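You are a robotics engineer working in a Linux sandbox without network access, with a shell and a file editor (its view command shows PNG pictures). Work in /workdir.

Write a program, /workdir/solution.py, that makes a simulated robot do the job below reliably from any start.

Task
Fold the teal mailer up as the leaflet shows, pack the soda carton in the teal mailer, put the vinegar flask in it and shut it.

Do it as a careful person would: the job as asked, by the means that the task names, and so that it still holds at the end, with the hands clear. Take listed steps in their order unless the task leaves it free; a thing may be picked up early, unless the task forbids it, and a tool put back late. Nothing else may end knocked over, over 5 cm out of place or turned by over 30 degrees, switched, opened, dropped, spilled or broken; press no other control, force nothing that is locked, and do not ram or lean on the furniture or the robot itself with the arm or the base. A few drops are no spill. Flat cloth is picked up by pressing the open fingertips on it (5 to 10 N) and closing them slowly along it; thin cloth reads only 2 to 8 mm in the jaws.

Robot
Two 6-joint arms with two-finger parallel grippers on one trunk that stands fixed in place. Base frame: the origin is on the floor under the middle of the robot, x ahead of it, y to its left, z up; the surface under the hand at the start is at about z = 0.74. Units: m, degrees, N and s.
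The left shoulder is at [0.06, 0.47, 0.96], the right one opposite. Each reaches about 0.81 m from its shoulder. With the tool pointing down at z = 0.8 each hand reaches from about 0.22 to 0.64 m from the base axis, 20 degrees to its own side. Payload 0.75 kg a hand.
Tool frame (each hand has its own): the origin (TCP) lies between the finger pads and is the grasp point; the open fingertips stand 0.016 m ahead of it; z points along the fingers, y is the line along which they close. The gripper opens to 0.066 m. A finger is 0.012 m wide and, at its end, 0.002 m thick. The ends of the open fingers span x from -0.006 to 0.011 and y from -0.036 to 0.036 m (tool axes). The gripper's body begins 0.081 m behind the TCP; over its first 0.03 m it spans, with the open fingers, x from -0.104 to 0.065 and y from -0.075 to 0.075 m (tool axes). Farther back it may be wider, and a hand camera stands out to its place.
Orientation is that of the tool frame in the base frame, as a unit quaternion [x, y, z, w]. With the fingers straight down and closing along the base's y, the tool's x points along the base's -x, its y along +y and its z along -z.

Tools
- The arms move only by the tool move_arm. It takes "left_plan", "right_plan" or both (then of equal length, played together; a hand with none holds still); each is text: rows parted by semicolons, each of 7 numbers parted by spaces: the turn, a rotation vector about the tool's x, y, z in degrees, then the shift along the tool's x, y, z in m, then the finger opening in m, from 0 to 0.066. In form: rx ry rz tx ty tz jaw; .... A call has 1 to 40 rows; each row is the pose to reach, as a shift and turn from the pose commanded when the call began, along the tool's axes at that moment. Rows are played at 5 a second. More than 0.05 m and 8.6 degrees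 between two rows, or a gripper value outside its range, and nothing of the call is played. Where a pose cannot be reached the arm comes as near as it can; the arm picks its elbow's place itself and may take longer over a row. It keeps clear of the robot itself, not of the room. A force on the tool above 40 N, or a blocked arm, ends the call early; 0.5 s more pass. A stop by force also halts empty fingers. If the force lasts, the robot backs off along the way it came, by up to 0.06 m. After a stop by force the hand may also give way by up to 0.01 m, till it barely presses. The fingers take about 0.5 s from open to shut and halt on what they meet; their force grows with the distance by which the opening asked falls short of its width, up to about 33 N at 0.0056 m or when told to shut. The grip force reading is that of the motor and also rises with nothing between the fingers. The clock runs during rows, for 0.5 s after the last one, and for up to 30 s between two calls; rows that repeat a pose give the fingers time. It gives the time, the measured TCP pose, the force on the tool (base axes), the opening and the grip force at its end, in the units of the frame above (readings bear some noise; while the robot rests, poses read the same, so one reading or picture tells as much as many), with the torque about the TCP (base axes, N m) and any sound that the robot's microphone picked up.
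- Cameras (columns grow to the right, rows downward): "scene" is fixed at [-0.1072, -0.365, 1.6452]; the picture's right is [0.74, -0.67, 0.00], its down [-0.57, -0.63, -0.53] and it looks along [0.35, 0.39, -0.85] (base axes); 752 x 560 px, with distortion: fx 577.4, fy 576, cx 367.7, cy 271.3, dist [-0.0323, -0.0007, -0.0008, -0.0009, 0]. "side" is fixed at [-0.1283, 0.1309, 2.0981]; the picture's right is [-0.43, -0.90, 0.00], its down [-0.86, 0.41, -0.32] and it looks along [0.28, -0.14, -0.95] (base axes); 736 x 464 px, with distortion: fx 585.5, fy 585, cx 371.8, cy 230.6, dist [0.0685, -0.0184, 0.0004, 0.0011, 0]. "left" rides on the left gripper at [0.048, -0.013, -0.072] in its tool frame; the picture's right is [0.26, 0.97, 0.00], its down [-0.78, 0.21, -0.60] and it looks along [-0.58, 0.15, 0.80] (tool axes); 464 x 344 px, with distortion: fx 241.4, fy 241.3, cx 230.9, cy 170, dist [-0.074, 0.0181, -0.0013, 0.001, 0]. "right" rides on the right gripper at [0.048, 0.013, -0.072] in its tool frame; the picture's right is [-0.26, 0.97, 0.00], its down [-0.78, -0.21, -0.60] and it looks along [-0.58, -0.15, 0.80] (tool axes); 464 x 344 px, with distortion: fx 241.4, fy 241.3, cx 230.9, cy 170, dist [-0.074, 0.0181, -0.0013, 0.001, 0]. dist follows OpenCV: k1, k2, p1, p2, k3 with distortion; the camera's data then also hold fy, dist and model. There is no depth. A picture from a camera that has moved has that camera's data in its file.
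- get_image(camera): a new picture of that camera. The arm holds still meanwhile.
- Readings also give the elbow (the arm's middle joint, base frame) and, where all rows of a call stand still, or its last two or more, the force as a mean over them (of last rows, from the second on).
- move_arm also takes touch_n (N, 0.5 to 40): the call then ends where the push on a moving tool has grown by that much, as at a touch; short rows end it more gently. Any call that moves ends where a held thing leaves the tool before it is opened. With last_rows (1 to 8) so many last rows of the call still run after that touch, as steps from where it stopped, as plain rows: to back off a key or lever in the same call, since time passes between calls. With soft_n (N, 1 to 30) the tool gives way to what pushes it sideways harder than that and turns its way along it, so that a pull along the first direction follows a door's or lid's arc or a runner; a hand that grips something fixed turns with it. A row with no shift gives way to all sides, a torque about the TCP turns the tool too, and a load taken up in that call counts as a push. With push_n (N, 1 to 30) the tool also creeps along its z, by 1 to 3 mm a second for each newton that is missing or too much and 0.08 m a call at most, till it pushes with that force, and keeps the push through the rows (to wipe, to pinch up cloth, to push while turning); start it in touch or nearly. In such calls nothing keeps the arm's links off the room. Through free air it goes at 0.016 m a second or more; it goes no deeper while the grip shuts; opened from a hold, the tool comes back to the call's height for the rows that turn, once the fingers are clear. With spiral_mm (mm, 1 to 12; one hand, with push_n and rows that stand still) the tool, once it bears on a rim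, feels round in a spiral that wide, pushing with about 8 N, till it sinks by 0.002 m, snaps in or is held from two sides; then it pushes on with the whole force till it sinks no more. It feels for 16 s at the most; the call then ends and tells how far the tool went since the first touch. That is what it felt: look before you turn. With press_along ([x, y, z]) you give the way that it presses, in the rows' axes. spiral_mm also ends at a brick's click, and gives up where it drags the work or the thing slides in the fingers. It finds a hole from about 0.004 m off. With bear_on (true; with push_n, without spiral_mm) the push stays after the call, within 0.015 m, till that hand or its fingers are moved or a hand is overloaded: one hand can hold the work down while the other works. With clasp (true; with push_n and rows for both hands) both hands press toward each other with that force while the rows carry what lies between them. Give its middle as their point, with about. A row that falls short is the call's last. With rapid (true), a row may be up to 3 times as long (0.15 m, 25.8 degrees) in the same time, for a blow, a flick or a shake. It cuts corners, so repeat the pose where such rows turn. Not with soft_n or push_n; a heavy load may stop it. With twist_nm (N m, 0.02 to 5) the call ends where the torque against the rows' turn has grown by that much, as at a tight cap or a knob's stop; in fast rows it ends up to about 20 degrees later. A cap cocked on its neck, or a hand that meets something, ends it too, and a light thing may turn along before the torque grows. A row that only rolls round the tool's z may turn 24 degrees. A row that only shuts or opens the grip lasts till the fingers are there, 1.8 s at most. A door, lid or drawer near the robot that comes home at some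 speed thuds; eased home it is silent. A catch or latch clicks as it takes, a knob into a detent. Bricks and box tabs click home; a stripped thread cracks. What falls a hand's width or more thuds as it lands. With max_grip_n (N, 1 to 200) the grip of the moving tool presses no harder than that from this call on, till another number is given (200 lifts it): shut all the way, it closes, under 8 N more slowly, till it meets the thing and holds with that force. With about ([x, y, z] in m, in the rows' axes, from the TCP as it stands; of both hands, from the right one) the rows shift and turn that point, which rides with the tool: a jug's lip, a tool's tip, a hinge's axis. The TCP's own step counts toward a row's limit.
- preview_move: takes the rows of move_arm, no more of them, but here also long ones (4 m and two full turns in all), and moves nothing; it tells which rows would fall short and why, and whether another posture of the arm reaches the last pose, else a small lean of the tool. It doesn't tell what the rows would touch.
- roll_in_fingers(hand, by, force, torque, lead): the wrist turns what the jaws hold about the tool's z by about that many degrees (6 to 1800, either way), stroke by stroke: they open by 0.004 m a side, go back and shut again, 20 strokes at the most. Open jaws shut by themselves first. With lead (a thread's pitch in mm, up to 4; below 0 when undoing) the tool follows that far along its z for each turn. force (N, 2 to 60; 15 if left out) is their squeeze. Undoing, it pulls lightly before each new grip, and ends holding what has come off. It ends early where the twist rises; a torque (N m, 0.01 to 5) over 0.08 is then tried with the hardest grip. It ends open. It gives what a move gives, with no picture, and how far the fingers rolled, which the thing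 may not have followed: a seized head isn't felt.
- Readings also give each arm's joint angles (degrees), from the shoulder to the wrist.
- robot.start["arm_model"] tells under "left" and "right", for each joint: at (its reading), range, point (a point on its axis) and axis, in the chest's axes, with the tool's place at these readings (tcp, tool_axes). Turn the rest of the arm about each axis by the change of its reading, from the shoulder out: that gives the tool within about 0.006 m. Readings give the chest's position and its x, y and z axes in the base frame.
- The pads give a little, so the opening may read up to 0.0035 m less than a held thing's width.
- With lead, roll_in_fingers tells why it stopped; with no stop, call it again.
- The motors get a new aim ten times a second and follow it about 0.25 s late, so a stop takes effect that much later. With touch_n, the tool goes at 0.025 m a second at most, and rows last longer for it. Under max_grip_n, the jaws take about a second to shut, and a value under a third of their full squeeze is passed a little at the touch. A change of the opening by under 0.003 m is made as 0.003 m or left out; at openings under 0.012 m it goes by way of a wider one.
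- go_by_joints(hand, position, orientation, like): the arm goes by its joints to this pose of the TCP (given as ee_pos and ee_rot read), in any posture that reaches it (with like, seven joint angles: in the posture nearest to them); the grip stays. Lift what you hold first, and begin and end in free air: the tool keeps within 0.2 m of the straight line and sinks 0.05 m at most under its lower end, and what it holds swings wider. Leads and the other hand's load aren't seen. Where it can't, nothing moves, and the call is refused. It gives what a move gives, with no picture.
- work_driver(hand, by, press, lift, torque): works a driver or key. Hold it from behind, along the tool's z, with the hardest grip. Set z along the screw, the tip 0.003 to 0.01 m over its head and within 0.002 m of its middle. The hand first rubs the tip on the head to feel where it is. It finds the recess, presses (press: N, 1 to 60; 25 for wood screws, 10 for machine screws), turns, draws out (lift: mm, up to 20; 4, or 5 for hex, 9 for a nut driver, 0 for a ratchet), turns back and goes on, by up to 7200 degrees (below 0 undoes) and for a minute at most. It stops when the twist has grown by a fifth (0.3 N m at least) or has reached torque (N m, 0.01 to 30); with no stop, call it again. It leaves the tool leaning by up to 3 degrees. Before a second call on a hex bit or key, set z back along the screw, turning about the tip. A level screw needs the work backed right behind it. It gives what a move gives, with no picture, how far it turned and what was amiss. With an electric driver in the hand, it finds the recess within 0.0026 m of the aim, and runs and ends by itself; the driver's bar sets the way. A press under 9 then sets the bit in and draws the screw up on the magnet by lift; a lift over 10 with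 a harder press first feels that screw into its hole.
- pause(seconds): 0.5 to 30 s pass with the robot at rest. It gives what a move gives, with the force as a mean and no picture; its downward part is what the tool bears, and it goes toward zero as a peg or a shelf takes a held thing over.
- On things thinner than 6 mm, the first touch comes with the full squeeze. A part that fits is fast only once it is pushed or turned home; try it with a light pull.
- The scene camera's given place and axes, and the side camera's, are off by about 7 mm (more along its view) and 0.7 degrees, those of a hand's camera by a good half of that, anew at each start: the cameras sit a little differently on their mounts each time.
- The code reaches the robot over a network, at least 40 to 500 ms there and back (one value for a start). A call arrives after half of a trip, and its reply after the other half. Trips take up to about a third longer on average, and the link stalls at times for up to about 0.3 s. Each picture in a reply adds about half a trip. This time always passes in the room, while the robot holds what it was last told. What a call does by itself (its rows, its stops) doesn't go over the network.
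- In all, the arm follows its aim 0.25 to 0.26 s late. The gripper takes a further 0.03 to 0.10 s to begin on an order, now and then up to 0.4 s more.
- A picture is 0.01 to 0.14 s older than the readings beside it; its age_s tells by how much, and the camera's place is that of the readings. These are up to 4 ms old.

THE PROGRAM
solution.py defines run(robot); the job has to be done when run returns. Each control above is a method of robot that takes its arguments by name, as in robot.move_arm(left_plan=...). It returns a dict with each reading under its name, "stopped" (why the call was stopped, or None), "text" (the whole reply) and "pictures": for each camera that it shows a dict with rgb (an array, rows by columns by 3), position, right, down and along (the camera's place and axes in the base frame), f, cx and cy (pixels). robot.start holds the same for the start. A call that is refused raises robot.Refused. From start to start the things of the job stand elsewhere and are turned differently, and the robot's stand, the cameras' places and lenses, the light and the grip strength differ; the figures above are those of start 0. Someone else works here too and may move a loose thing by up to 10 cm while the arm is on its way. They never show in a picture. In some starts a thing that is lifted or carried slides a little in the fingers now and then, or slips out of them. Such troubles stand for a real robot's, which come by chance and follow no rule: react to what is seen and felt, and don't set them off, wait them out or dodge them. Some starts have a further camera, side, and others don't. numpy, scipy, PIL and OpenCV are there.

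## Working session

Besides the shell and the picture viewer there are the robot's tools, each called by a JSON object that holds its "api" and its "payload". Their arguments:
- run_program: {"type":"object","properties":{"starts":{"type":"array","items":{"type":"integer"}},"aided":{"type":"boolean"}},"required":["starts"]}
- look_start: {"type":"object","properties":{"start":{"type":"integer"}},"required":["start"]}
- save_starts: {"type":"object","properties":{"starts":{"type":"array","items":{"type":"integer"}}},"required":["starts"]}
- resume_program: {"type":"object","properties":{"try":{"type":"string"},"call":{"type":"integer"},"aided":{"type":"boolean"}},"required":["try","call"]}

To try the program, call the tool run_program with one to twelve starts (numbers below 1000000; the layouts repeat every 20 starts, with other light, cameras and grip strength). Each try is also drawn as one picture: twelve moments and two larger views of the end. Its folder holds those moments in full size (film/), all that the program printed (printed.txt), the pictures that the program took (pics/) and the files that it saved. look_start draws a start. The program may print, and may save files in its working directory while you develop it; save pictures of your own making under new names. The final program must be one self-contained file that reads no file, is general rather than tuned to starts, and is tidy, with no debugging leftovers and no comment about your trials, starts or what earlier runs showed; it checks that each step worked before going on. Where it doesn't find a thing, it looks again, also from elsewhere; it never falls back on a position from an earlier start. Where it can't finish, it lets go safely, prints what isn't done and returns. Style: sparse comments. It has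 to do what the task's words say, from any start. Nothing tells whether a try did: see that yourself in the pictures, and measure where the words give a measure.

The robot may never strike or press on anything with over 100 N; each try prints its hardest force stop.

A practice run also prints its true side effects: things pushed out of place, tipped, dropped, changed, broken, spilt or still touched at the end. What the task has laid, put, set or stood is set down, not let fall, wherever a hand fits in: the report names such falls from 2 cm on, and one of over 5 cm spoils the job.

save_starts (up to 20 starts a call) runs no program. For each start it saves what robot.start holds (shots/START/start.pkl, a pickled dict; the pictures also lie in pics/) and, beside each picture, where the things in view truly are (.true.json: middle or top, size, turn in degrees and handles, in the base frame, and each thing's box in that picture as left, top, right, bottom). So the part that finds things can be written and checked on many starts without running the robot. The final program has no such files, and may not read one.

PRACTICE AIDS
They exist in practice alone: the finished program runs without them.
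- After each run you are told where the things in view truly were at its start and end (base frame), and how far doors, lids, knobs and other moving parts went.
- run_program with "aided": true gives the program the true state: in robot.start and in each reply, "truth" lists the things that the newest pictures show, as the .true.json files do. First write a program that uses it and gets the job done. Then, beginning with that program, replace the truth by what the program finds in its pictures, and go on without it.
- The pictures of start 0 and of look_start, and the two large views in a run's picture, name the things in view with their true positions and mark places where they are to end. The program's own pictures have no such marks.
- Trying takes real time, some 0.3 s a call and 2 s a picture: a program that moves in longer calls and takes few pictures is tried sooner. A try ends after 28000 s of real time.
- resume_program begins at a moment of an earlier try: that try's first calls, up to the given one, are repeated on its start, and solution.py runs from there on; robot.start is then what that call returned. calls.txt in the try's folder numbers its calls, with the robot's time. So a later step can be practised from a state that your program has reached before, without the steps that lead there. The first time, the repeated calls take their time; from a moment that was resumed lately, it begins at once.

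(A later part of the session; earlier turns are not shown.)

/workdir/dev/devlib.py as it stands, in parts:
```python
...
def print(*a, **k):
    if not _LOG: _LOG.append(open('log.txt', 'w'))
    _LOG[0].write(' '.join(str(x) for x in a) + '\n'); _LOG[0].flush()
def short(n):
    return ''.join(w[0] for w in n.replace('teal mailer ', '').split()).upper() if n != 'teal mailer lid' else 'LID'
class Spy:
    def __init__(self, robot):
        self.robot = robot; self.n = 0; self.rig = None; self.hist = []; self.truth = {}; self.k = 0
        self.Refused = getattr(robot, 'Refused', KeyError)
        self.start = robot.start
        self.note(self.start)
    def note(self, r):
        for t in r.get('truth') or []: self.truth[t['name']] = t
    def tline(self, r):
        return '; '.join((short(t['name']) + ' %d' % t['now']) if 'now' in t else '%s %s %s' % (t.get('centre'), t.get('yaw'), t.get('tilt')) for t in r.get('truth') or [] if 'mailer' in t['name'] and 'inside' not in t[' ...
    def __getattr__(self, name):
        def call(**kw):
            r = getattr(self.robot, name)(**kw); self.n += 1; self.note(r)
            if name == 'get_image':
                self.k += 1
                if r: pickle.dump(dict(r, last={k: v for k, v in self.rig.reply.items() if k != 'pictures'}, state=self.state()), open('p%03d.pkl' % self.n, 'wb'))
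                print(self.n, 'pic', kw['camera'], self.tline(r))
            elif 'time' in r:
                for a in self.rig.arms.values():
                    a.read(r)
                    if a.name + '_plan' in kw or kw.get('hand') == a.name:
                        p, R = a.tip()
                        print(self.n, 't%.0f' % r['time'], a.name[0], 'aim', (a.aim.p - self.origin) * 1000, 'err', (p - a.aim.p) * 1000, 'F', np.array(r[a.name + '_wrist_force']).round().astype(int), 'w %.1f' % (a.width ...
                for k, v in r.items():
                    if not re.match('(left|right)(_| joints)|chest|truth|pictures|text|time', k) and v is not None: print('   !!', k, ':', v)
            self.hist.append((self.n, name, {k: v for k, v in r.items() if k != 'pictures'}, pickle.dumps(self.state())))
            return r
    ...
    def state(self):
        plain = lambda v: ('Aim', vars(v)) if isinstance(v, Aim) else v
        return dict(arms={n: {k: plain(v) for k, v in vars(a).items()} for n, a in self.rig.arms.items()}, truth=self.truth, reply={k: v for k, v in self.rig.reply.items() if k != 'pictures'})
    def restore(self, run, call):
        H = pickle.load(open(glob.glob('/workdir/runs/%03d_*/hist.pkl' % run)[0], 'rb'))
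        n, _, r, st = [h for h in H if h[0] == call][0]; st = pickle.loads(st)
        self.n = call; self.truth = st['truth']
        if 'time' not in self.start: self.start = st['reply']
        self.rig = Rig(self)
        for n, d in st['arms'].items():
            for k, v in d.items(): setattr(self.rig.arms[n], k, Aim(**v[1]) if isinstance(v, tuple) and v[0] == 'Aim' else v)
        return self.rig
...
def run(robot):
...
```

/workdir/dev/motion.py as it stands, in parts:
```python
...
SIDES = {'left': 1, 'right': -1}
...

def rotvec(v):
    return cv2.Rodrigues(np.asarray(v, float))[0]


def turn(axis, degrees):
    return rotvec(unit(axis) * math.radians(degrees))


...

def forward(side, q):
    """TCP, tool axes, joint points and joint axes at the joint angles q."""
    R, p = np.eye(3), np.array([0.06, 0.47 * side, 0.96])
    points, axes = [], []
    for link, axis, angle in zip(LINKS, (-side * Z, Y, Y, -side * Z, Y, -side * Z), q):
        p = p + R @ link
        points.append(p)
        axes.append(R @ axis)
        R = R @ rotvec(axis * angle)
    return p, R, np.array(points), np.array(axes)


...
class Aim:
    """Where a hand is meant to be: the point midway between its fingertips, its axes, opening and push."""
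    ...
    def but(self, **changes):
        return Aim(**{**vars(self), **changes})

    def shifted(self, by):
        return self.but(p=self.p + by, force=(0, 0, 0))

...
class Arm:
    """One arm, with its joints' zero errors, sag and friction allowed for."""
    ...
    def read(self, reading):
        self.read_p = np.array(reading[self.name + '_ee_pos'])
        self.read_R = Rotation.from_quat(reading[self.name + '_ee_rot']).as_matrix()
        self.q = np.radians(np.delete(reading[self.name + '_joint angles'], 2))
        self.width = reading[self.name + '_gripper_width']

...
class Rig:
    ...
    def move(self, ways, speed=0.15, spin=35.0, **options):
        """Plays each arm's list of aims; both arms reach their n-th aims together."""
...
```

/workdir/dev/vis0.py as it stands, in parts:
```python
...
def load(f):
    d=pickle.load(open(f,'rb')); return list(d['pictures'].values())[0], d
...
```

```bash
cd /workdir && cat dev/calfit.py dev/calmodel.py; cat shots/9/pics/*side.true.json | head -c 6000; ls shots/9 shots/9/pics
```

```text
from vis0 import *
import glob, sys
from scipy.optimize import least_squares
from scipy.ndimage import map_coordinates
np.set_printoptions(precision=2, suppress=True, linewidth=170)
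half=np.array([(-115,10.5),(-115,91.5),(-113,92),(-111,118),(-98,143),(-62,143),(-59,139),(-57.5,139),(-57.5,153.5),(-54,153.5),(-50,216),(50,216),(54,153.5),(57.5,153.5),(57.5,139),(59,139),(62,143),(98,143),(111,118),(113,92),(115,91.5),(117,84),(120,96),(128,109),(145,123),(162,133),(200,133),(217,85),(225,84),(226,78.5),(255,78.5),(270,73),(278,58)])/1000.
poly=np.vstack([half,half[::-1]*[1,-1]])
def samples():
    P=[];N=[];I=[]
    for i,(a,b) in enumerate(zip(poly,np.roll(poly,-1,0))):
        L=np.linalg.norm(b-a)
        if L<0.012: continue
        for s in np.arange(0.003,L-0.0025,0.002):
            q=a+(b-a)*s/L
            if 0.05<abs(q[0])<0.062 and 0.09<abs(q[1])<0.147: continue
            if abs(q[1])<0.012 and q[0]<0: continue
            if abs(q[1])>0.21 and 0.017<abs(q[0])<0.042: continue
            P.append([*q,0]); N.append([-(b-a)[1]/L,(b-a)[0]/L,0]); I.append(i if i<len(half) else 2*len(half)-2-i)
    return np.array(P),np.array(N),np.array(I)
def teal(rgb):
    f=rgb.astype(np.float32)+4
    return (f[...,1]+f[...,2]-2*f[...,0])/f.sum(-1)
def fit(p,o,mask):
    P,N,I=samples(); P=P+o
    T=cv2.GaussianBlur(teal(p['rgb']),(0,0),0.6); T[mask]=np.nan
    R=camR(p); t=p['position'].copy(); R0=R
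    for rng in (30,22,16,10,6,4,4):
        uv=proj(p,P,R,t); d=proj(p,P+np.cross(N,[0,0,1])*1e-3,R,t)-uv; n=np.stack([-d[:,1],d[:,0]],1); n/=np.linalg.norm(n,axis=1)[:,None]
        sc=((proj(p,P+N*1e-3,R,t)-uv)*n).sum(1); n*=np.sign(sc)[:,None]
        s=np.arange(-rng,rng+.01,.25); Q=uv[:,None]+s[None,:,None]*n[:,None]
        pr=map_coordinates(T,[Q[...,1],Q[...,0]],order=1,cval=np.nan)
        g=pr[:,:-8]-pr[:,8:]; g=np.nan_to_num(g); k=g.argmax(1); E=Q[np.arange(len(P)),k+4]
        ok=(g.max(1)>0.12)&np.isfinite(pr[:,len(s)//2])&((P-t)@R[:,2]>0.03)
        def res(x):
            R1=Rot.from_rotvec(x[:3]).as_matrix()@R
            return np.r_[((proj(p,P[ok],R1,t+x[3:])-E[ok])*n[ok]).sum(1),(t+x[3:]-p['position'])/0.01*(rng/4)**2]
        r=least_squares(res,np.zeros(6),loss='soft_l1',f_scale=rng/8); R=Rot.from_rotvec(r.x[:3]).as_matrix()@R; t=t+r.x[3:]
    return R,t,ok.sum(),np.median(abs(r.fun)),(I[ok],-r.fun[:-3]/abs(sc[ok])),np.linalg.inv(r.jac.T@r.jac)
if __name__=='__main__':
    o=np.array([0.342,-0.02,0.752]); out={}; RI=[];RR=[]
    for h in ('right','left'):
        D=[load(f) for f in sorted(glob.glob(f'../runs/006_start9/cal_{h}*'))]
        mx=np.max([p['rgb'].max(-1) for p,_ in D],0); mask=cv2.dilate((mx<95).astype(np.uint8),np.ones((7,7)))>0
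        out[h]=[]
        for p,d in D:
            R,t,n,e,ri,C=fit(p,o,mask); L=d['last']; RI.append(ri[0]);RR.append(ri[1])
            dR=R@camR(p).T; tip=np.array(L[h+'_ee_pos'])+Rot.from_quat(L[h+'_ee_rot']).apply([0,0,0.016]); tip2=t+dR@(tip-p['position'])
            print(h,n,'%.2f'%e,'tip',(tip2-tip)*1000,'rot',np.degrees(Rot.from_matrix(dR).as_rotvec()),'q',np.delete(L[h+'_joint angles'],2).round())
            out[h].append(dict(R=R,t=t,C=C,n=n,e=e,L=L,R0=camR(p),t0=p['position']))
    pickle.dump(out,open('cal6.pkl','wb'))
    RI=np.concatenate(RI);RR=np.concatenate(RR)
    print([(tuple((half[i]*1000).astype(int).tolist()),round(float(np.median(RR[RI==i])),1)) for i in np.unique(RI)])
from vis0 import *
from scipy.optimize import least_squares
np.set_printoptions(precision=2, suppress=True, linewidth=170)
def fk(s,q):
    R=np.eye(3); p=np.array([0.06,0.47*s,0.96]); out=[]
    offs=[(0,0,0),(0,0,0),(0.0596,0,0.3),(0,0,0.2),(0,0,0.1),(0,0,0.1047)]
    ax=[(0,0,-s),(0,1,0),(0,1,0),(0,0,-s),(0,1,0),(0,0,-s)]
    for o,a,qq in zip(offs,ax,q):
        p=p+R@o; out.append((p,R@a)); R=R@Rot.from_rotvec(np.array(a)*qq).as_matrix()
    return p+R@[0,0,0.0951],R,out
def grav(s,q):
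    p,R,J=fk(s,q)
    M=[(1,0.79,J[1][0]*0.33+J[2][0]*0.67),(2,0.32,(J[2][0]+J[3][0])/2),(3,0.41,(J[3][0]+J[4][0])/2),(4,0.115,J[4][0]*.55+J[5][0]*.45),(5,0.25,p+R@[0,0,-0.09]),(5,0.42,p+R@[-0.034,0,-0.105]),(5,0.17,p+R@[0,0,-0.06])]
    return np.array([sum(np.cross(c-J[j][0],[0,0,-9.81*m])@J[j][1] for k,m,c in M if k>=j) for j in range(6)])
D=pickle.load(open('cal6.pkl','rb'))
for h,s in (('right',-1),('left',1)):
    V=D[h]
    for v in V:
        v['q']=np.radians(np.delete(v['L'][h+'_joint angles'],2)); v['g']=grav(s,v['q']); v['p0'],v['Rk'],_=fk(s,v['q'])
        v['pe']=np.array(v['L'][h+'_ee_pos']); v['Re']=Rot.from_quat(v['L'][h+'_ee_rot']).as_matrix()
    print('fk err',np.std([v['p0']-v['pe'] for v in V],0)*1000,np.mean([v['p0']-v['pe'] for v in V],0)*1000, 'g range',np.min([v['g'] for v in V],0),np.max([v['g'] for v in V],0))
    def res(x,mode):
        o=[]
        for v in V:
            dq=x[:6]+(x[12:18]*v['g'] if mode>0 else 0)+(x[18:24]*np.tanh(v['g']/0.05) if mode>1 else 0)
            p,R,_=fk(s,v['q']+np.radians(dq)); dR=R@v['Rk'].T; p=v['pe']+p-v['p0']; R=dR@v['Re']
            Rc=Rot.from_rotvec(R@np.radians(x[6:9])).as_matrix()@dR@v['R0']; tc=p+dR@(v['t0']-v['pe'])+R@x[9:12]/1000
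            a=np.array([0,0,0.15])
            o.append(np.r_[(tc+Rc@a-v['t']-v['R']@a)*1000,np.degrees(Rot.from_matrix(Rc@v['R'].T).as_rotvec())*3])
        return np.r_[np.ravel(o),x[:6]/3,x[6:9]/0.4,x[9:12]/4,x[12:18]/2,x[18:]/1]
    for mode in (0,1,2):
        r=least_squares(res,np.zeros(24),args=(mode,),loss='soft_l1'); e=r.fun[:len(V)*6].reshape(-1,6)
        print(h,mode,'rms',e.std(0),'\n  off',r.x[:6],'cam',r.x[6:12],'flex',r.x[12:18],'lash',r.x[18:])
{"time_s": 0.0, "things": [{"name": "teal mailer", "centre": [0.342, -0.02, 0.75], "size": [0.186, 0.113, 0.003], "yaw": -90.0, "tilt": 0, "foot_top_z": [0.749, 0.752], "box": [314, 216, 385, 299]}, {"name": "soda carton", "centre": [0.42, 0.328, 0.764], "size": [0.09, 0.055, 0.03], "yaw": 124.0, "tilt": 0, "foot_top_z": [0.749, 0.779], "box": [311, 122, 342, 151]}, {"name": "teal mailer inside", "top": [0.346, -0.02, 0.752], "size": [0.142, 0.086], "yaw": -90.0}, {"name": "vinegar flask", "centre": [0.389, -0.374, 0.761], "size": [0.096, 0.046, 0.024], "yaw": -18.0, "tilt": 0, "foot_top_z": [0.749, 0.773], "box": [420, 371, 455, 397]}, {"name": "teal mailer left wall top", "centre": [0.342, 0.136, 0.75], "moves": "turns", "axis": [1.0, 0.0, 0.0], "pivot": [0.342, 0.132, 0.75], "now": -0.0, "shut_open": [90.0, 0.0], "box": [305, 196, 344, 214]}, {"name": "teal mailer left inner wall", "centre": [0.342, 0.168, 0.75], "handles": [[0.342, 0.189, 0.75]], "moves": "turns", "axis": [1.0, 0.0, 0.0], "pivot": [0.342, 0.139, 0.75], "now": -0.0, "shut_open": [90.0, 0.0], "box": [298, 179, 343, 211]}, {"name": "teal mailer left outer wall", "centre": [0.342, 0.103, 0.75], "moves": "turns", "axis": [1.0, 0.0, 0.0], "pivot": [0.342, 0.073, 0.75], "now": 0.0, "shut_open": [90.0, 0.0], "box": [305, 197, 354, 233]}, {"name": "teal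 mailer left front ear", "centre": [0.257, 0.095, 0.75], "handles": [[0.261, 0.114, 0.75]], "moves": "turns", "axis": [1.0, 0.0, 0.0], "pivot": [0.255, 0.07, 0.75], "now": -0.0, "shut_open": [90.0, 0.0], "box": [291, 219, 313, 243]}, {"name": "teal mailer left back ear", "centre": [0.427, 0.095, 0.75], "handles": [[0.423, 0.114, 0.75]], "moves": "turns", "axis": [1.0, 0.0, 0.0], "pivot": [0.429, 0.07, 0.75], "now": 0.0, "shut_open": [90.0, 0.0], "box": [348, 195, 374, 217]}, {"name": "teal mailer right inner wall", "centre": [0.342, -0.208, 0.75], "handles": [[0.342, -0.23, 0.75]], "moves": "turns", "axis": [-1.0, 0.0, 0.0], "pivot": [0.342, -0.179, 0.75], "now": -0.0, "shut_open": [90.0, 0.0], "box": [356, 304, 402, 346]}, {"name": "teal mailer right wall top", "centre": [0.342, -0.176, 0.75], "moves": "turns", "axis": [-1.0, 0.0, 0.0], "pivot": [0.342, -0.172, 0.75], "now": -0.0, "shut_open": [90.0, 0.0], "box": [355, 302, 396, 323]}, {"name": "teal mailer right back ear", "centre": [0.427, -0.135, 0.75], "handles": [[0.423, -0.155, 0.75]], "moves": "turns", "axis": [-1.0, 0.0, 0.0], "pivot": [0.429, -0.11, 0.75], "now": 0.0, "shut_open": [90.0, 0.0], "box": [386, 269, 410, 296]}, {"name": "teal mailer right outer wall", "centre": [0.342, -0.143, 0.75], "moves": "turns", "axis": [-1.0, 0.0, 0.0], "pivot": [0.342, -0.113, 0.75], "now": 0.0, "shut_open": [90.0, 0.0], "box": [344, 279, 397, 322]}, {"name": "teal mailer front wall", "centre": [0.256, -0.02, 0.75], "moves": "turns", "axis": [0.0, 1.0, 0.0], "pivot": [0.285, -0.02, 0.75], "now": 0.0, "shut_open": [90.0, 0.0], "box": [293, 235, 343, 309]}, {"name": "teal mailer back wall", "centre": [0.428, -0.02, 0.75], "moves": "turns", "axis": [0.0, -1.0, 0.0], "pivot": [0.398, -0.02, 0.75], "now": -0.0, "shut_open": [90.0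, 0.0], "box": [354, 208, 406, 279]}, {"name": "teal mailer right lid wing", "centre": [0.513, -0.124, 0.75], "handles": [[0.525, -0.144, 0.75]], "moves": "turns", "axis": [-1.0, 0.0, 0.0], "pivot": [0.511, -0.102, 0.75], "now": 0.0, "shut_open": [90.0, 0.0], "box": [405, 249, 444, 273]}]}shots/9:
pics
start.pkl

shots/9/pics:
000_left.json
000_left.png
000_left.true.json
000_right.json
000_right.png
000_right.true.json
000_scene.json
000_scene.png
000_scene.true.json
000_side.json
000_side.png
000_side.true.json
```

View /workdir/start0/pics/000_scene.png

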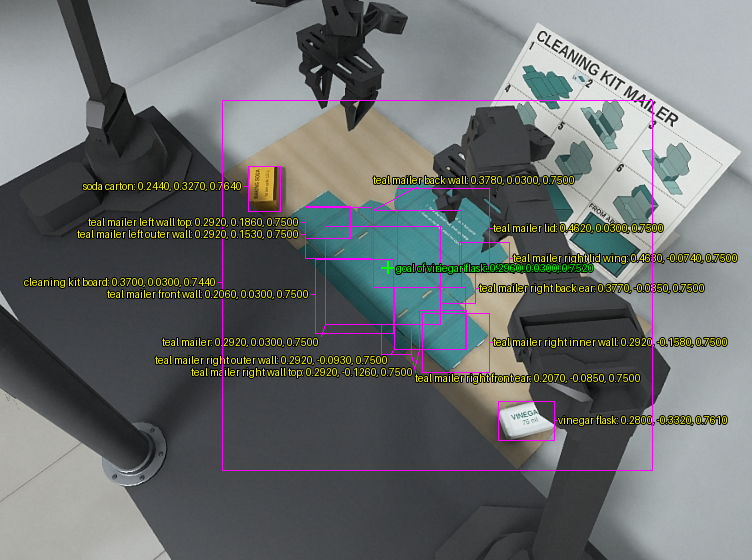

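View /workdir/runs/011_start9/film.png

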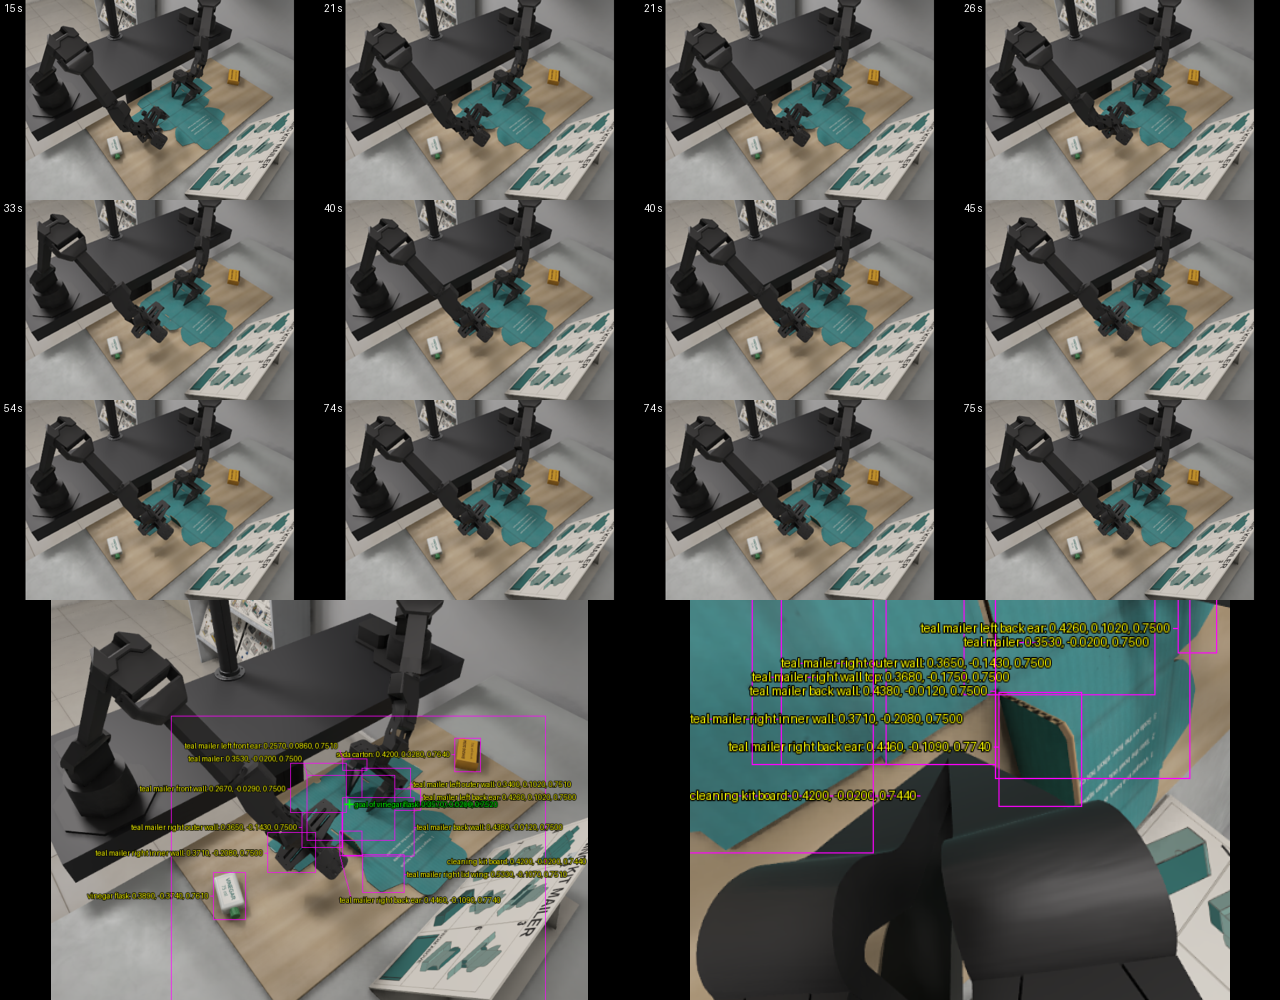

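```bash
cd /workdir && python3 - <<'E'
import json,glob
for s in range(20):
    T={}
    for f in glob.glob(f'shots/{s}/pics/*.true.json'):
        for t in json.load(open(f))['things']: T[t['name']]=t
    m=T['teal mailer']['centre']
    o=[n for n in T if 'mailer' not in n or 'leaf' in n]
    rel=lambda n:(round((T[n]['centre'][0]-m[0])*1000),round((T[n]['centre'][1]-m[1])*1000),T[n]['yaw']) if n in T else None
    lf=[n for n in o if 'leaf' in n]
    print(s,m[:2],'carton',rel('soda carton'),'flask',rel('vinegar flask'),[ (T[n].get('centre') or T[n].get('top'),T[n]['size']) for n in lf])
print(o)
for n in T:
    if 'pivot' in T[n]: print(n,[round((a-b)*1000) for a,b in zip(T[n]['pivot'],m)],T[n]['axis'])
E
```

```text
0 [0.292, 0.03] carton (-48, 297, 52.0) flask (-12, -362, -28.0) []
1 [0.342, 0.03] carton (-1, 323, -56.0) flask (66, -292, -134.0) []
2 [0.342, -0.02] carton (48, 348, -5.0) flask (87, -323, -8.0) []
3 [0.342, 0.08] carton (97, 288, 65.0) flask (-33, -322, 150.0) []
4 [0.342, 0.03] carton (-57, 297, -69.0) flask (96, -342, 46.0) []
5 [0.342, 0.03] carton (-22, 324, 16.0) flask (-19, -337, 147.0) []
6 [0.342, 0.03] carton (84, 272, 19.0) flask (-57, -347, -117.0) []
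7 [0.292, -0.07] carton (90, 366, -177.0) flask (117, -305, 122.0) []
8 [0.342, -0.02] carton (18, 370, -133.0) flask (17, -339, 10.0) []
9 [0.342, -0.02] carton (78, 348, 124.0) flask (47, -354, -18.0) []
10 [0.292, 0.03] carton (126, 297, 179.0) flask (100, -319, 32.0) []
11 [0.342, 0.03] carton (-58, 297, -105.0) flask (94, -358, -14.0) []
12 [0.342, 0.03] carton (-11, 280, 109.0) flask (-21, -339, -18.0) []
13 [0.342, 0.03] carton (-55, 282, -122.0) flask (3, -365, -177.0) []
14 [0.337, -0.011] carton (19, 331, -136.0) flask (81, -360, 95.0) []
15 [0.342, 0.08] carton (14, 341, 107.0) flask (-56, -347, -62.0) []
16 [0.34, -0.028] carton (49, 384, -154.0) flask (118, -344, -87.0) []
17 [0.342, 0.03] carton (-7, 317, -104.0) flask (-8, -302, -74.0) []
18 [0.34, 0.056] carton (-5, 277, 31.0) flask (-41, -272, -179.0) []
19 [0.342, 0.08] carton (7, 321, 73.0) flask (-52, -342, 104.0) []
['soda carton', 'vinegar flask']
teal mailer left inner wall [0, 159, 0] [1.0, 0.0, 0.0]
teal mailer left back ear [87, 90, 0] [1.0, 0.0, 0.0]
teal mailer left wall top [0, 152, 0] [1.0, 0.0, 0.0]
teal mailer left lid wing [169, 82, 0] [1.0, 0.0, 0.0]
teal mailer left outer wall [0, 93, 0] [1.0, 0.0, 0.0]
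teal mailer right front ear [-87, -90, 0] [-1.0, 0.0, 0.0]
teal mailer right outer wall [0, -93, 0] [-1.0, 0.0, 0.0]
teal mailer right wall top [0, -152, 0] [-1.0, 0.0, 0.0]
teal mailer right inner wall [0, -159, 0] [-1.0, 0.0, 0.0]
teal mailer front wall [-57, 0, 0] [0.0, 1.0, 0.0]
teal mailer right back ear [87, -90, 0] [-1.0, 0.0, 0.0]
teal mailer left front ear [-87, 90, 0] [1.0, 0.0, 0.0]
```

```bash
cd /workdir && cat > dev/model.py <<'E'


def mirrored(half):
    return half + [(x, -y) for x, y in half[::-1]]


def blank():
    """The mailer's panels in mm, as it lies flat: parent, a point of the crease, its axis and the outline."""
    panels = {
        'base': (None, (0, 0), X, mirrored([(-56.5, 93), (56.5, 93)])),
        'front': ('base', (-56.5, 0), Y, mirrored([(-104.5, 1), (-107.5, 7.5), (-115, 10.5), (-115, 91.5), (-56.5, 91.5)])),
        'back': ('base', (56.5, 0), -Y, mirrored([(56.5, 91.5), (115, 91.5)])),
        'lid': ('back', (115, 0), -Y, mirrored([(115, 84), (225.5, 84)])),
        'tuck': ('lid', (225.5, 0), -Y, mirrored([(225.5, 78.5), (255, 78.5), (270, 73), (278, 58)])),
    }
    sides = {
        'front ear': ('front', 90, [(-59, 90), (-112.5, 90), (-111, 118), (-98, 143), (-62, 143), (-59, 139)]),
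        'back ear': ('back', 90, [(59, 90), (59, 139), (62, 143), (98, 143), (111, 118), (112.5, 90)]),
        'wing': ('lid', 82, [(117, 82), (120, 96), (128, 109), (145, 123), (162, 133), (200, 133), (218, 82)]),
        'outer': ('base', 93, [(-57.5, 93), (-57.5, 152), (57.5, 152), (57.5, 93)]),
        'top': ('outer', 152, [(-54, 152), (-54, 159), (54, 159), (54, 152)]),
        'inner': ('top', 159, [(-54, 159), (-50, 216), (50, 216), (54, 159)]),
    }
    for side in (1, -1):
        for name, (parent, y, outline) in sides.items():
            panels[name, side] = ((parent, side) if parent in sides else parent, (0, side * y), side * X,
                                  [(x, side * y) for x, y in outline[::side]])
    return {name: (parent, mm(*point, 0), axis, np.array([mm(x, y, 0) for x, y in outline]))
            for name, (parent, point, axis, outline) in panels.items()}


CARD = 0.003
PANELS = blank()


class Mailer:
    """Where the mailer lies and how far each crease is folded, in degrees."""

    def __init__(self, p, yaw=0.0):
        self.p, self.yaw = np.array(p, float), yaw
        self.angles = dict.fromkeys(PANELS, 0.0)

    @property
    def R(self):
        return turn(Z, self.yaw)

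    def at(self, x, y, z):
        """A place given in mm from the middle of the base's underside."""
        return self.p + self.R @ mm(x, y, z)

    def frames(self):
        frames = {}
        for name, (parent, point, axis, _) in PANELS.items():
            if parent is None:
                frames[name] = self.R, self.p + Z * CARD / 2
            else:
                R, p = frames[parent]
                fold = turn(axis, self.angles[name])
                frames[name] = R @ fold, p + R @ (point - fold @ point)
        return frames

    def aim(self, place, facing, lean=(0, 0), jaw=0.0, force=(0, 0, 0)):
        """A hand pose in the mailer's axes: the camera's side faces that bearing, the wrist leans by so many degrees."""
        return Aim(self.at(*place), self.R @ upright(facing, lean), jaw / 1000, self.R @ np.array(force, float))
E
python3 - <<'E'
import re
s=open('/workdir/dev/motion.py').read()
s=s.replace('''def rotvec(v):''','''def mm(*values):
    return np.array(values, float) / 1000


def polar(radius, degrees):
    return radius * math.cos(math.radians(degrees)), radius * math.sin(math.radians(degrees))


def rotvec(v):''')
s=s.replace('''def forward(side, q):''','''def upright(facing, lean=(0, 0)):
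    """Tool axes with the fingers down and the camera at that bearing, then with the wrist leant toward x and y."""
    return rotvec(np.radians([-lean[1], lean[0], 0.0])) @ turn(Z, facing) @ np.diag([1.0, -1.0, -1.0])


def forward(side, q):''')
open('/workdir/dev/motion.py','w').write(s)
E
cat > dev/check.py <<'E'
"""Offline clearance model of the grippers (mm, from the fingertips; d = distance behind the tips)."""
import numpy as np, cv2
def boxpts(lo,hi,step=4):
    ax=[np.linspace(a,b,max(2,int((b-a)/step)+1)) for a,b in zip(lo,hi)]; out=[]
    for k in range(3):
        for v in (lo[k],hi[k]):
            g=list(ax); g[k]=np.array([v]); out.append(np.stack(np.meshgrid(*g,indexing='ij'),-1).reshape(-1,3))
    return np.vstack(out)
BOXES={'rail':((-35.5,-75,-121),(19.5,75,-91)),'d405':((-112.5,-22,-151),(-57.5,22,-106)),'cam':((38,-24,-105),(62.5,24,-80)),
       'mount':((-60,-18,-150),(45,18,-105)),'motor':((-25,-30,-216),(25,30,-121))}
FIX={k:boxpts(*v) for k,v in BOXES.items()}
def finger(sign,jaw):
    out=[]
    for d in np.arange(0,92,2.0):
        t=np.interp(d,[0,20,40,70,92],[2,9,18,26,28]); w=np.interp(d,[0,65,92],[4,28,28])
        for y in np.linspace(0,t,max(2,int(t/3)+1)):
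            ww=w*(1-0.5*y/t) if d>10 else w
            xs=np.linspace(-ww,ww,max(3,int(ww/1.5))) if y in (0,t) else (-ww,ww)
            out+=[(x,sign*(jaw/2+y),-d) for x in xs]
    return np.array(out)
F0={s:finger(s,0) for s in (1,-1)}
def parts(aim):
    j=aim.jaw*1000
    P=dict(FIX); P['f+']=F0[1]+[0,j/2,0]; P['f-']=F0[-1]-[0,j/2,0]
    return {k:aim.p+v@aim.R.T/1000 for k,v in P.items()}
def polydist(q,poly):
    a=poly[:,:2]; b=np.roll(a,-1,0); e=b-a; w=q[:,None,:2]-a
    t=np.clip((w*e).sum(-1)/(e*e).sum(-1),0,1); d=np.linalg.norm(w-t[...,None]*e,axis=-1).min(1)
    cross=((a[:,1]>q[:,None,1])!=(b[:,1]>q[:,None,1]))&(q[:,None,0]<a[:,0]+(q[:,None,1]-a[:,1])*e[:,0]/np.where(e[:,1]==0,1,e[:,1]))
    d[cross.sum(1)%2==1]=0
    return np.hypot(d,q[:,2])-0.0015
def boxdist(q,lo,hi):
    d=np.maximum(np.array(lo)-q,q-np.array(hi)); return np.where(d.max(1)>0,np.linalg.norm(np.maximum(d,0),axis=1),d.max(1))
def clearances(S,aims,box):
    """{(hand, part, obstacle): mm}"""
    from scipy.spatial import cKDTree
    out={}; PP={h:parts(a) for h,a in aims.items()}; F=box.frames() if box else {}
    for h,P in PP.items():
        for k,q in P.items():
            if k[0]!='f': out[h,k,'board']=q[:,2].min()-0.749
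            out[h,k,'plate']=boxdist(q,(-0.3,-0.6,0.783),(0.178,0.6,0.833)).min()
            lo,hi=q.min(0),q.max(0)
            for n,(R,p) in F.items():
                poly=S.PANELS[n][3]; W=poly@R.T+p
                if np.any(W.min(0)>hi+0.015) or np.any(W.max(0)<lo-0.015): continue
                out[h,k,n if isinstance(n,str) else n[0]+'LR'[n[1]<0]]=polydist((q-p)@R,poly).min()
    if len(PP)==2:
        for k,q in PP['left'].items():
            T=cKDTree(q[::2])
            for k2,q2 in PP['right'].items():
                if np.any(q.min(0)>q2.max(0)+0.03) or np.any(q.max(0)<q2.min(0)-0.03): continue
                out['left',k,'right '+k2]=T.query(q2[::2],distance_upper_bound=0.05)[0].min()
    return {k:v*1000 for k,v in out.items()}
def draw(S,aims,box,views=((0,90),(180,15),(270,15)),size=420,scale=900):
    ims=[]; c=box.p+[0,0,0.07]
    for az,el in views:
        n=S.turn(S.Z,az)@S.turn(S.Y,-el)@S.X; u=S.turn(S.Z,az)@S.Y; 
        if el==90: u=-S.Y
        v=np.cross(n,u); im=np.full((size,size,3),235,np.uint8)
        px=lambda P:np.stack([size/2+scale*(P-c)@u,size/2-scale*(P-c)@v],-1).round().astype(np.int32)
        items=[]
        B=np.array([[x,y,z] for x in (0.0,0.178) for y in (-.6,.6) for z in (.783,.833)])
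        cv2.polylines(im,[cv2.convexHull(px(B))],True,(150,150,150))
        for name,(R,p) in box.frames().items():
            W=S.PANELS[name][3]@R.T+p; items.append(((W@n).mean(),px(W),(170,160,40) if R[:,2]@n>0 else (110,100,20)))
        for h,a in aims.items():
            for k,q in parts(a).items(): items.append(((q@n).mean(),cv2.convexHull(px(q)),(60,60,200) if h=='right' else (60,160,60)))
        for _,p,col in sorted(items,key=lambda t:t[0]):
            ov=im.copy(); cv2.fillPoly(ov,[p],col); im=cv2.addWeighted(im,.5,ov,.5,0); cv2.polylines(im,[p],True,(0,0,0),1,cv2.LINE_AA)
        ims.append(im)
    return np.hstack(ims)
E
cat > dev/dry.py <<'E'
import sys, pickle, importlib.util, os, json, glob
import numpy as np, cv2
sys.path.insert(0,'/workdir/dev'); import check
from scipy.spatial.transform import Rotation
spec=importlib.util.spec_from_file_location('solution','/workdir/solution.py'); S=importlib.util.module_from_spec(spec); spec.loader.exec_module(S)
rigs=[]; oi=S.Rig.__init__
def ni(self,*a): oi(self,*a); rigs.append(self)
S.Rig.__init__=ni
played={}; orows=S.Arm.rows
def nrows(self,aims): played[self.name]=aims; return orows(self,aims)
S.Arm.rows=nrows
DRAW=[int(x) for x in os.environ.get('DRAW','').split(',') if x]; ims=[]; told={}
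class Fake:
    fake=1
    def __init__(s,n):
        s.start=pickle.load(open(f'/workdir/shots/{n}/start.pkl','rb')); s.start.pop('arm_model'); s.t=0
        s.start['truth']=[t for f in glob.glob(f'/workdir/shots/{n}/pics/*.true.json') for t in json.load(open(f))['things']]
    def move_arm(s,**k):
        r=dict(s.start); r.pop('truth'); rig=rigs[-1]; spy=rig.robot; n=0
        for key,v in k.items():
            if key.endswith('_plan'):
                A=np.array([[float(x) for x in row.split()] for row in ('0 0 0 0 0 0 0;'+v).split(';')]); R=Rotation.from_rotvec(A[:,:3],degrees=True)
                assert np.degrees((R[:-1].inv()*R[1:]).magnitude()).max()<8.6 and np.linalg.norm(np.diff(A[:,3:6],axis=0),axis=1).max()<0.05, 'row too long'
                n=len(A)-1
        if n and not os.environ.get('NOCHECK'):
            worst={}
            for i in sorted({*range(n-1,-1,-3)}):
                aims={h:(played[h][i] if h+'_plan' in k else a.aim) for h,a in rig.arms.items()}
                for key,d in check.clearances(S,aims,spy.box if i==n-1 else None).items(): worst[key]=min(worst.get(key,999),d)
            lim=lambda key: 2 if key[1][0]=='f' and key[2] not in ('plate',) and key[2][:5]!='right' else 20 if key[2][:5]=='right' else 10
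            w={key:round(d) for key,d in worst.items() if d<lim(key) and key[2]!='base'}
            new={key:d for key,d in w.items() if told.get(key)!=d}; told.clear(); told.update(w)
            if new: print(spy.n+1,'; '.join(f'{a[0]} {b}-{c} {d}' for (a,b,c),d in new.items()))
        if spy.n+1 in DRAW: ims.append(check.draw(S,{h:a.aim for h,a in rig.arms.items()},spy.box))
        s.t+=k.get('seconds') or n*0.2+0.9; r['time']=s.t
        for a in rig.arms.values():
            r[a.name+'_joint angles']=np.insert(np.degrees(a.wanted),2,0); r[a.name+'_gripper_width']=a.aim.jaw
        return r
    pause=move_arm
    def get_image(s,**k): return {}
os.makedirs('/tmp/dry',exist_ok=True); os.chdir('/tmp/dry')
f=Fake(int(sys.argv[1]) if len(sys.argv)>1 else 9)
try: S.run(f)
finally:
    if ims: cv2.imwrite('/tmp/d.png',np.vstack(ims))
print('dry ok',round(f.t),'s',rigs[-1].robot.n,'calls')
E
cat > dev/mk.sh <<'E'
cd /workdir; cat dev/motion.py dev/model.py dev/devlib.py dev/$1.py > solution.py; python3 dev/dry.py ${2:-9} 2>&1 | tail -${3:-25}
E
python3 - <<'E'
s=open('/workdir/dev/devlib.py').read()
s=s.replace("""        self.start = robot.start
        self.note(self.start)
    def note(self, r):
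        for t in r.get('truth') or []: self.truth[t['name']] = t
""","""        self.start = robot.start; self.fake = getattr(robot, 'fake', 0)
        self.true = Mailer([0.34, 0, 0.749]); self.box = Mailer([0.34, 0, 0.749])
        self.note(self.start); self.sync()
    def sync(self):
        if self.fake and self.n: return self.box
        self.box.p, self.box.yaw, self.box.angles = self.true.p.copy(), self.true.yaw, dict(self.true.angles)
        return self.box
    def note(self, r):
        T = r.get('truth') or []
        for t in T:
            self.truth[t['name']] = t
            if t['name'] in KEYS and 'now' in t: self.true.angles[KEYS[t['name']][0]] = t['now']
        T = [t for t in T if t['name'] in KEYS]
        if len(T) < 3: return
        b = self.true
        def res(x):
            b.p[:2], b.yaw = x[:2], x[2]; F = b.frames()
            return np.ravel([(F[KEYS[t['name']][0]][0] @ mm(*KEYS[t['name']][1], 0) + F[KEYS[t['name']][0]][1] - t.get('pivot', t['centre']))[:2] for t in T]) * 1000
        res(least_squares(res, [*b.p[:2], b.yaw], loss='soft_l1', x_scale=[.001, .001, 1]).x)
""")
s=s.replace("""class Spy:""","""KEYS = {'teal mailer': ('base', (0, 0)), 'teal mailer front wall': ('front', (-56.5, 0)), 'teal mailer back wall': ('back', (56.5, 0)), 'teal mailer lid': ('lid', (115, 0)), 'teal mailer tuck flap': ('tuck', (225.5, 0))}
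for _n, _s in SIDES.items():
    for _a, _b, _x, _y in [('front ear', 'front ear', -87, 90), ('back ear', 'back ear', 87, 90), ('lid wing', 'wing', 169, 82), ('outer wall', 'outer', 0, 93), ('wall top', 'top', 0, 152), ('inner wall', 'inner', 0, 159)]:
        KEYS[f'teal mailer {_n} {_a}'] = ((_b, _s), (_x, _y * _s))
class Spy:""")
s=s.replace("""        return '; '.join((short(t['name']) + ' %d' % t['now']) if 'now' in t else '%s %s %s' % (t.get('centre'), t.get('yaw'), t.get('tilt')) for t in r.get('truth') or [] if 'mailer' in t['name'] and 'inside' not in t['name'] and abs(t.get('now', 9)) > 0.5)
""","""        now = {short(t['name']): '%d' % t['now'] for t in r.get('truth') or [] if 'now' in t}
        for t in r.get('truth') or []:
            if t['name'] == 'teal mailer': now['tilt'] = '%d/%d' % (t['tilt'], round(t['centre'][2] * 1000) - 750)
            if 'mailer' not in t['name'] and 'centre' in t: now[t['name'].split()[-1]] = '%s/%d/%d' % (','.join('%d' % round(v * 1000) for v in t['centre']), t.get('yaw', 0), t.get('tilt', 0))
        now['box'] = '%.0f,%.0f,%.1f' % (*(self.true.p[:2] * 1000), round(self.true.yaw * 2) / 2)
        out = ' '.join(f'{k} {v}' for k, v in now.items() if self.shown.get(k, '0') != v); self.shown.update(now)
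        return out
    shown = {}
""")
s=s.replace("""print(self.n, 't%.0f' % r['time'], a.name[0], 'aim', (a.aim.p - self.origin) * 1000, 'err', (p - a.aim.p) * 1000, 'F', np.array(r[a.name + '_wrist_force']).round().astype(int), 'w %.1f' % (a.width * 1000), '|', self.tline(r))""",
"""f = lambda v: ','.join('%.0f' % x for x in v).replace('-0', '0')
                        print(self.n, a.name[0], f((a.aim.p - self.box.p) @ self.box.R * 1000), 'e', f((p - a.aim.p) * 1000), 'F', f(r[a.name + '_wrist_force']), 'w %.1f' % (a.width * 1000), '|', self.tline(r))""")
s=s.replace("truth=self.truth, reply=","truth=self.truth, box=vars(self.box), true=vars(self.true), reply=")
s=s.replace("""self.n = call; self.truth = st['truth']
""","""self.n = call; self.truth = st['truth']
        if 'box' in st: vars(self.box).update(st['box']); vars(self.true).update(st['true'])
""")
open('/workdir/dev/devlib.py','w').write(s)
E
grep -ho '"name": "[^"]*"' shots/*/pics/*.true.json | sort | uniq -c | awk '{$1="";print}' | tr '\n' ';'
```

```text
 "name": "cleaning kit board"; "name": "soda carton"; "name": "teal mailer back wall"; "name": "teal mailer front wall"; "name": "teal mailer inside"; "name": "teal mailer left back ear"; "name": "teal mailer left front ear"; "name": "teal mailer left inner wall"; "name": "teal mailer left lid wing"; "name": "teal mailer left outer wall"; "name": "teal mailer left wall top"; "name": "teal mailer lid"; "name": "teal mailer right back ear"; "name": "teal mailer right front ear"; "name": "teal mailer right inner wall"; "name": "teal mailer right lid wing"; "name": "teal mailer right outer wall"; "name": "teal mailer right wall top"; "name": "teal mailer"; "name": "vinegar flask";
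```

```bash
cd /workdir && cat > dev/e8.py <<'E'
RESUME = None
def experiment(rig, spy):
    L, R, box = rig.left, rig.right, spy.box
    pic = lambda cam: spy.get_image(camera=cam)
    def anchor(x, y):
        a = box.aim((x, y, 3), 180, (0, 35))
        if L.aim.p[2] < 0.77: rig.move({L: [L.aim.shifted(0), L.aim.shifted(Z * .02)]}, speed=0.04)
        rig.move({L: [a.shifted(Z * .07), a.shifted(Z * .015)]})
        rig.move({L: [a, a.but(force=(0, 0, -22))]}, speed=0.03)
        spy.sync()
    def lift(x, y0, r, lean, f, name):
        A = lambda y, z, f=(0, 0, 0): box.aim((x, y, z), 180, (0, -lean), 0, f)
        rig.move({R: [A(y0 - r - 12, 70), A(y0 - r - 12, 15)]})
        rig.move({R: [A(y0 - r - 12, 0), A(y0 - r - 12, 0, (0, 0, -2)), A(y0 - r - 2, 0, (0, 0, -2)), A(y0 - r - 2, 0, (0, f, -1))]}, speed=0.03)
        pic('right')
        for a in (8, 16, 25, 35, 50):
            c, s = polar(1, a)
            rig.move({R: [A(y0 - r * c - 2, 1 + r * s, (0, f * c, -f * s))]}, speed=0.02)
        pic('right')
        rig.move({R: [A(y0 - r * c - 2, 1 + r * s), A(y0 - r - 10, 70)]}, speed=0.05)
        return A
    anchor(180, 20); lift(180, -82, 51, 30, 9, 'wing')
    anchor(80, 20); A = lift(80, -90, 53, 20, 9, 'ear')
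    anchor(0, 20); lift(0, -159, 57, 10, 9, 'side')
E
sh dev/mk.sh e8
```

```text
2 l f+-lid -1; l f--lid 0
4 r f+-wingR -1; r f--wingR 1
15 l f+-back -1; l f--back 0
17 r f+-back earR -1; r f--back earR 1
30 r f+-innerR -1; r f--innerR 1
dry ok 68 s 38 calls
```

{"api": "run_program", "payload": {"starts": [9], "aided": true}}

```text
start 9: the program ran to its end; ended at 72 s after 38 calls; force stops 0; side effects: ck box is still touched; picture: runs/012_start9/film.png
truly, at the start (base frame, m): teal mailer middle [0.342, -0.02, 0.75], turned -90.0 degrees; soda carton middle [0.42, 0.328, 0.764], turned 124.0 degrees; teal mailer inside top [0.346, -0.02, 0.752], turned -90.0 degrees; vinegar flask middle [0.389, -0.374, 0.761], turned -18.0 degrees; teal mailer left wall top middle [0.342, 0.136, 0.75], turned to -0.0 degrees (shut 90.0, open 0.0); teal mailer left inner wall middle [0.342, 0.168, 0.75], turned to -0.0 degrees (shut 90.0, open 0.0); teal mailer left outer wall middle [0.342, 0.103, 0.75], turned to 0.0 degrees (shut 90.0, open 0.0); teal mailer left front ear middle [0.257, 0.095, 0.75], turned to -0.0 degrees (shut 90.0, open 0.0); teal mailer left back ear middle [0.427, 0.095, 0.75], turned to 0.0 degrees (shut 90.0, open 0.0); teal mailer right inner wall middle [0.342, -0.208, 0.75], turned to -0.0 degrees (shut 90.0, open 0.0); teal mailer right wall top middle [0.342, -0.176, 0.75], turned to -0.0 degrees (shut 90.0, open 0.0); teal mailer right back ear middle [0.427, -0.135, 0.75], turned to 0.0 degrees (shut 90.0, open 0.0); teal mailer right outer wall middle [0.342, -0.143, 0.75], turned to 0.0 degrees (shut 90.0, open 0.0); teal mailer front wall middle [0.256, -0.02, 0.75], turned to 0.0 degrees (shut 90.0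, open 0.0); teal mailer back wall middle [0.428, -0.02, 0.75], turned to -0.0 degrees (shut 90.0, open 0.0); teal mailer right lid wing middle [0.513, -0.124, 0.75], turned to 0.0 degrees (shut 90.0, open 0.0)
truly, at the end (base frame, m): teal mailer middle [0.345, -0.024, 0.75], turned -90.0 degrees; soda carton middle [0.42, 0.328, 0.764], turned 124.0 degrees; teal mailer inside top [0.349, -0.024, 0.752], turned -90.0 degrees; vinegar flask middle [0.389, -0.374, 0.761], turned -18.0 degrees; cleaning kit board middle [0.42, -0.02, 0.744], turned -90.0 degrees; teal mailer right inner wall middle [0.345, -0.211, 0.759], turned to 17.1 degrees (shut 90.0, open 0.0); teal mailer left outer wall middle [0.344, 0.099, 0.751], turned to 0.1 degrees (shut 90.0, open 0.0); teal mailer front wall middle [0.259, -0.025, 0.751], turned to 0.0 degrees (shut 90.0, open 0.0); teal mailer back wall middle [0.431, -0.024, 0.75], turned to 0.0 degrees (shut 90.0, open 0.0); teal mailer right wall top middle [0.345, -0.18, 0.751], turned to -0.3 degrees (shut 90.0, open 0.0); teal mailer left back ear middle [0.429, 0.091, 0.751], turned to 0.0 degrees (shut 90.0, open 0.0); teal mailer left front ear middle [0.259, 0.09, 0.751], turned to 0.0 degrees (shut 90.0, open 0.0); teal mailer left wall top middle [0.344, 0.132, 0.751], turned to 0.0 degrees (shut 90.0, open 0.0); teal mailer right outer wall middle [0.345, -0.147, 0.751], turned to 0.0 degrees (shut 90.0, open 0.0); teal mailer left inner wall middle [0.344, 0.164, 0.751], turned to -0.0 degrees (shut 90.0, open 0.0); teal mailer right back ear middle [0.43, -0.139, 0.751], turned to 0.0 degrees (shut 90.0, open 0.0)
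truly, parts that move: teal mailer left wall top turns from 90 (shut) to 0 (open) degrees: -0 at the start, -0 to -0 on the way, 0 at the end; teal mailer left inner wall turns from 90 (shut) to 0 (open) degrees: -0 at the start, -0 to -0 on the way, -0 at the end; teal mailer left outer wall turns from 90 (shut) to 0 (open) degrees: 0 at the start, 0 to 0.1 on the way, 0.1 at the end; teal mailer left front ear turns from 90 (shut) to 0 (open) degrees: -0 at the start, -0 to -0 on the way, 0 at the end; teal mailer left back ear turns from 90 (shut) to 0 (open) degrees: 0 at the start, 0 to 0 on the way, 0 at the end; teal mailer right inner wall turns from 90 (shut) to 0 (open) degrees: -0 at the start, -0 to 40.9 on the way, 17.1 at the end; teal mailer right wall top turns from 90 (shut) to 0 (open) degrees: -0 at the start, -0.3 to 13.7 on the way, -0.3 at the end; teal mailer right back ear turns from 90 (shut) to 0 (open) degrees: 0 at the start, 0 to 11.4 on the way, 0 at the end
```

```bash
cd /workdir && cat runs/012_start9/log.txt; python3 dev/mont.py last 3 0.9 'p0*'
```

```text
1 l 180,20,18 e -3,4,-9 F -13,10,4 w 0.0 | tilt 0/0 carton 420,328,764/124/0 flask 389,-374,761/-18/0 board 420,-20,744/-90/0 box 342,-20,0.0
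2 l 180,20,3 e 3,1,3 F 0,0,30 w 0.0 | tilt 0/1 box 344,-21,-0.5
3 r 180,-145,15 e 0,-3,-3 F 1,0,2 w 0.0 | 
4 r 180,-135,0 e 5,-1,2 F -6,-16,5 w 0.0 | tilt 0/0
5 pic right 
6 r 180,-135,8 e 4,-2,-5 F 13,-6,-6 w 0.0 | RLW 2
7 r 180,-133,15 e -24,38,-3 F 5,6,-6 w 0.0 | RLW 0
8 r 180,-130,23 e -26,35,-7 F 4,2,-6 w 0.0 | 
9 r 180,-126,30 e -25,28,-11 F 0,0,-5 w 0.0 | 
10 r 180,-117,40 e -22,18,-15 F 2,0,-5 w 0.0 | 
11 pic right 
12 r 180,-143,70 e -1,-3,-8 F 11,5,-5 w 0.0 | 
13 l 180,20,23 e -1,5,-12 F 16,-11,-6 w 0.0 | box 341,-20,0.0
14 l 80,20,18 e -1,0,-2 F 2,-1,3 w 0.0 | 
15 l 80,20,3 e 2,-1,3 F -4,4,25 w 0.0 | tilt 0/1 box 344,-23,0.0
16 r 80,-155,15 e -1,1,-2 F 2,2,3 w 0.0 | 
17 r 80,-145,0 e 3,-2,1 F -3,-17,7 w 0.0 | tilt 0/0
18 pic right tilt 0/1
19 r 80,-144,8 e 3,-2,-4 F 4,-11,-6 w 0.0 | RBE 3
20 r 80,-143,16 e 3,-2,-4 F 5,-9,-5 w 0.0 | RBE 11
21 r 80,-140,23 e -19,23,-3 F 0,1,-5 w 0.0 | RBE 0
22 r 80,-135,31 e -18,20,-5 F 0,0,-6 w 0.0 | 
23 r 80,-126,42 e -16,11,-10 F 0,0,-5 w 0.0 | 
24 pic right 
25 r 80,-153,70 e -1,-1,-3 F 7,6,-4 w 0.0 | 
26 l 80,20,23 e -3,3,-7 F 8,-9,-6 w 0.0 | tilt 0/0 box 343,-23,0.0
27 l 0,20,18 e 0,2,-1 F -1,1,4 w 0.0 | 
28 l 0,20,3 e 1,0,2 F -4,5,27 w 0.0 | box 344,-26,0.0
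29 r 0,-228,15 e 2,1,1 F 2,0,3 w 0.0 | 
30 r 0,-218,0 e 2,-4,1 F -2,-18,10 w 0.0 | box 344,-25,0.5
31 pic right 
32 r 0,-217,9 e 2,-4,-2 F 4,-14,-7 w 0.0 | RIW 2 RWT 2
33 r 0,-216,17 e 2,-5,-2 F 4,-14,-4 w 0.0 | RIW 7 RWT 6 box 344,-24,0.5
34 r 0,-213,25 e 3,-5,-1 F 2,-14,-3 w 0.0 | RIW 11 RWT 10
35 r 0,-208,34 e 2,-5,0 F 0,-15,-1 w 0.0 | RIW 18 RWT 13
36 r 0,-198,45 e 2,-5,0 F -1,-12,4 w 0.0 | RIW 39 RWT 9 box 345,-24,0.5
37 pic right RIW 40 box 345,-24,0.0
38 r 0,-226,70 e 0,-1,1 F 6,4,-4 w 0.0 | RIW 17 RWT 0
```

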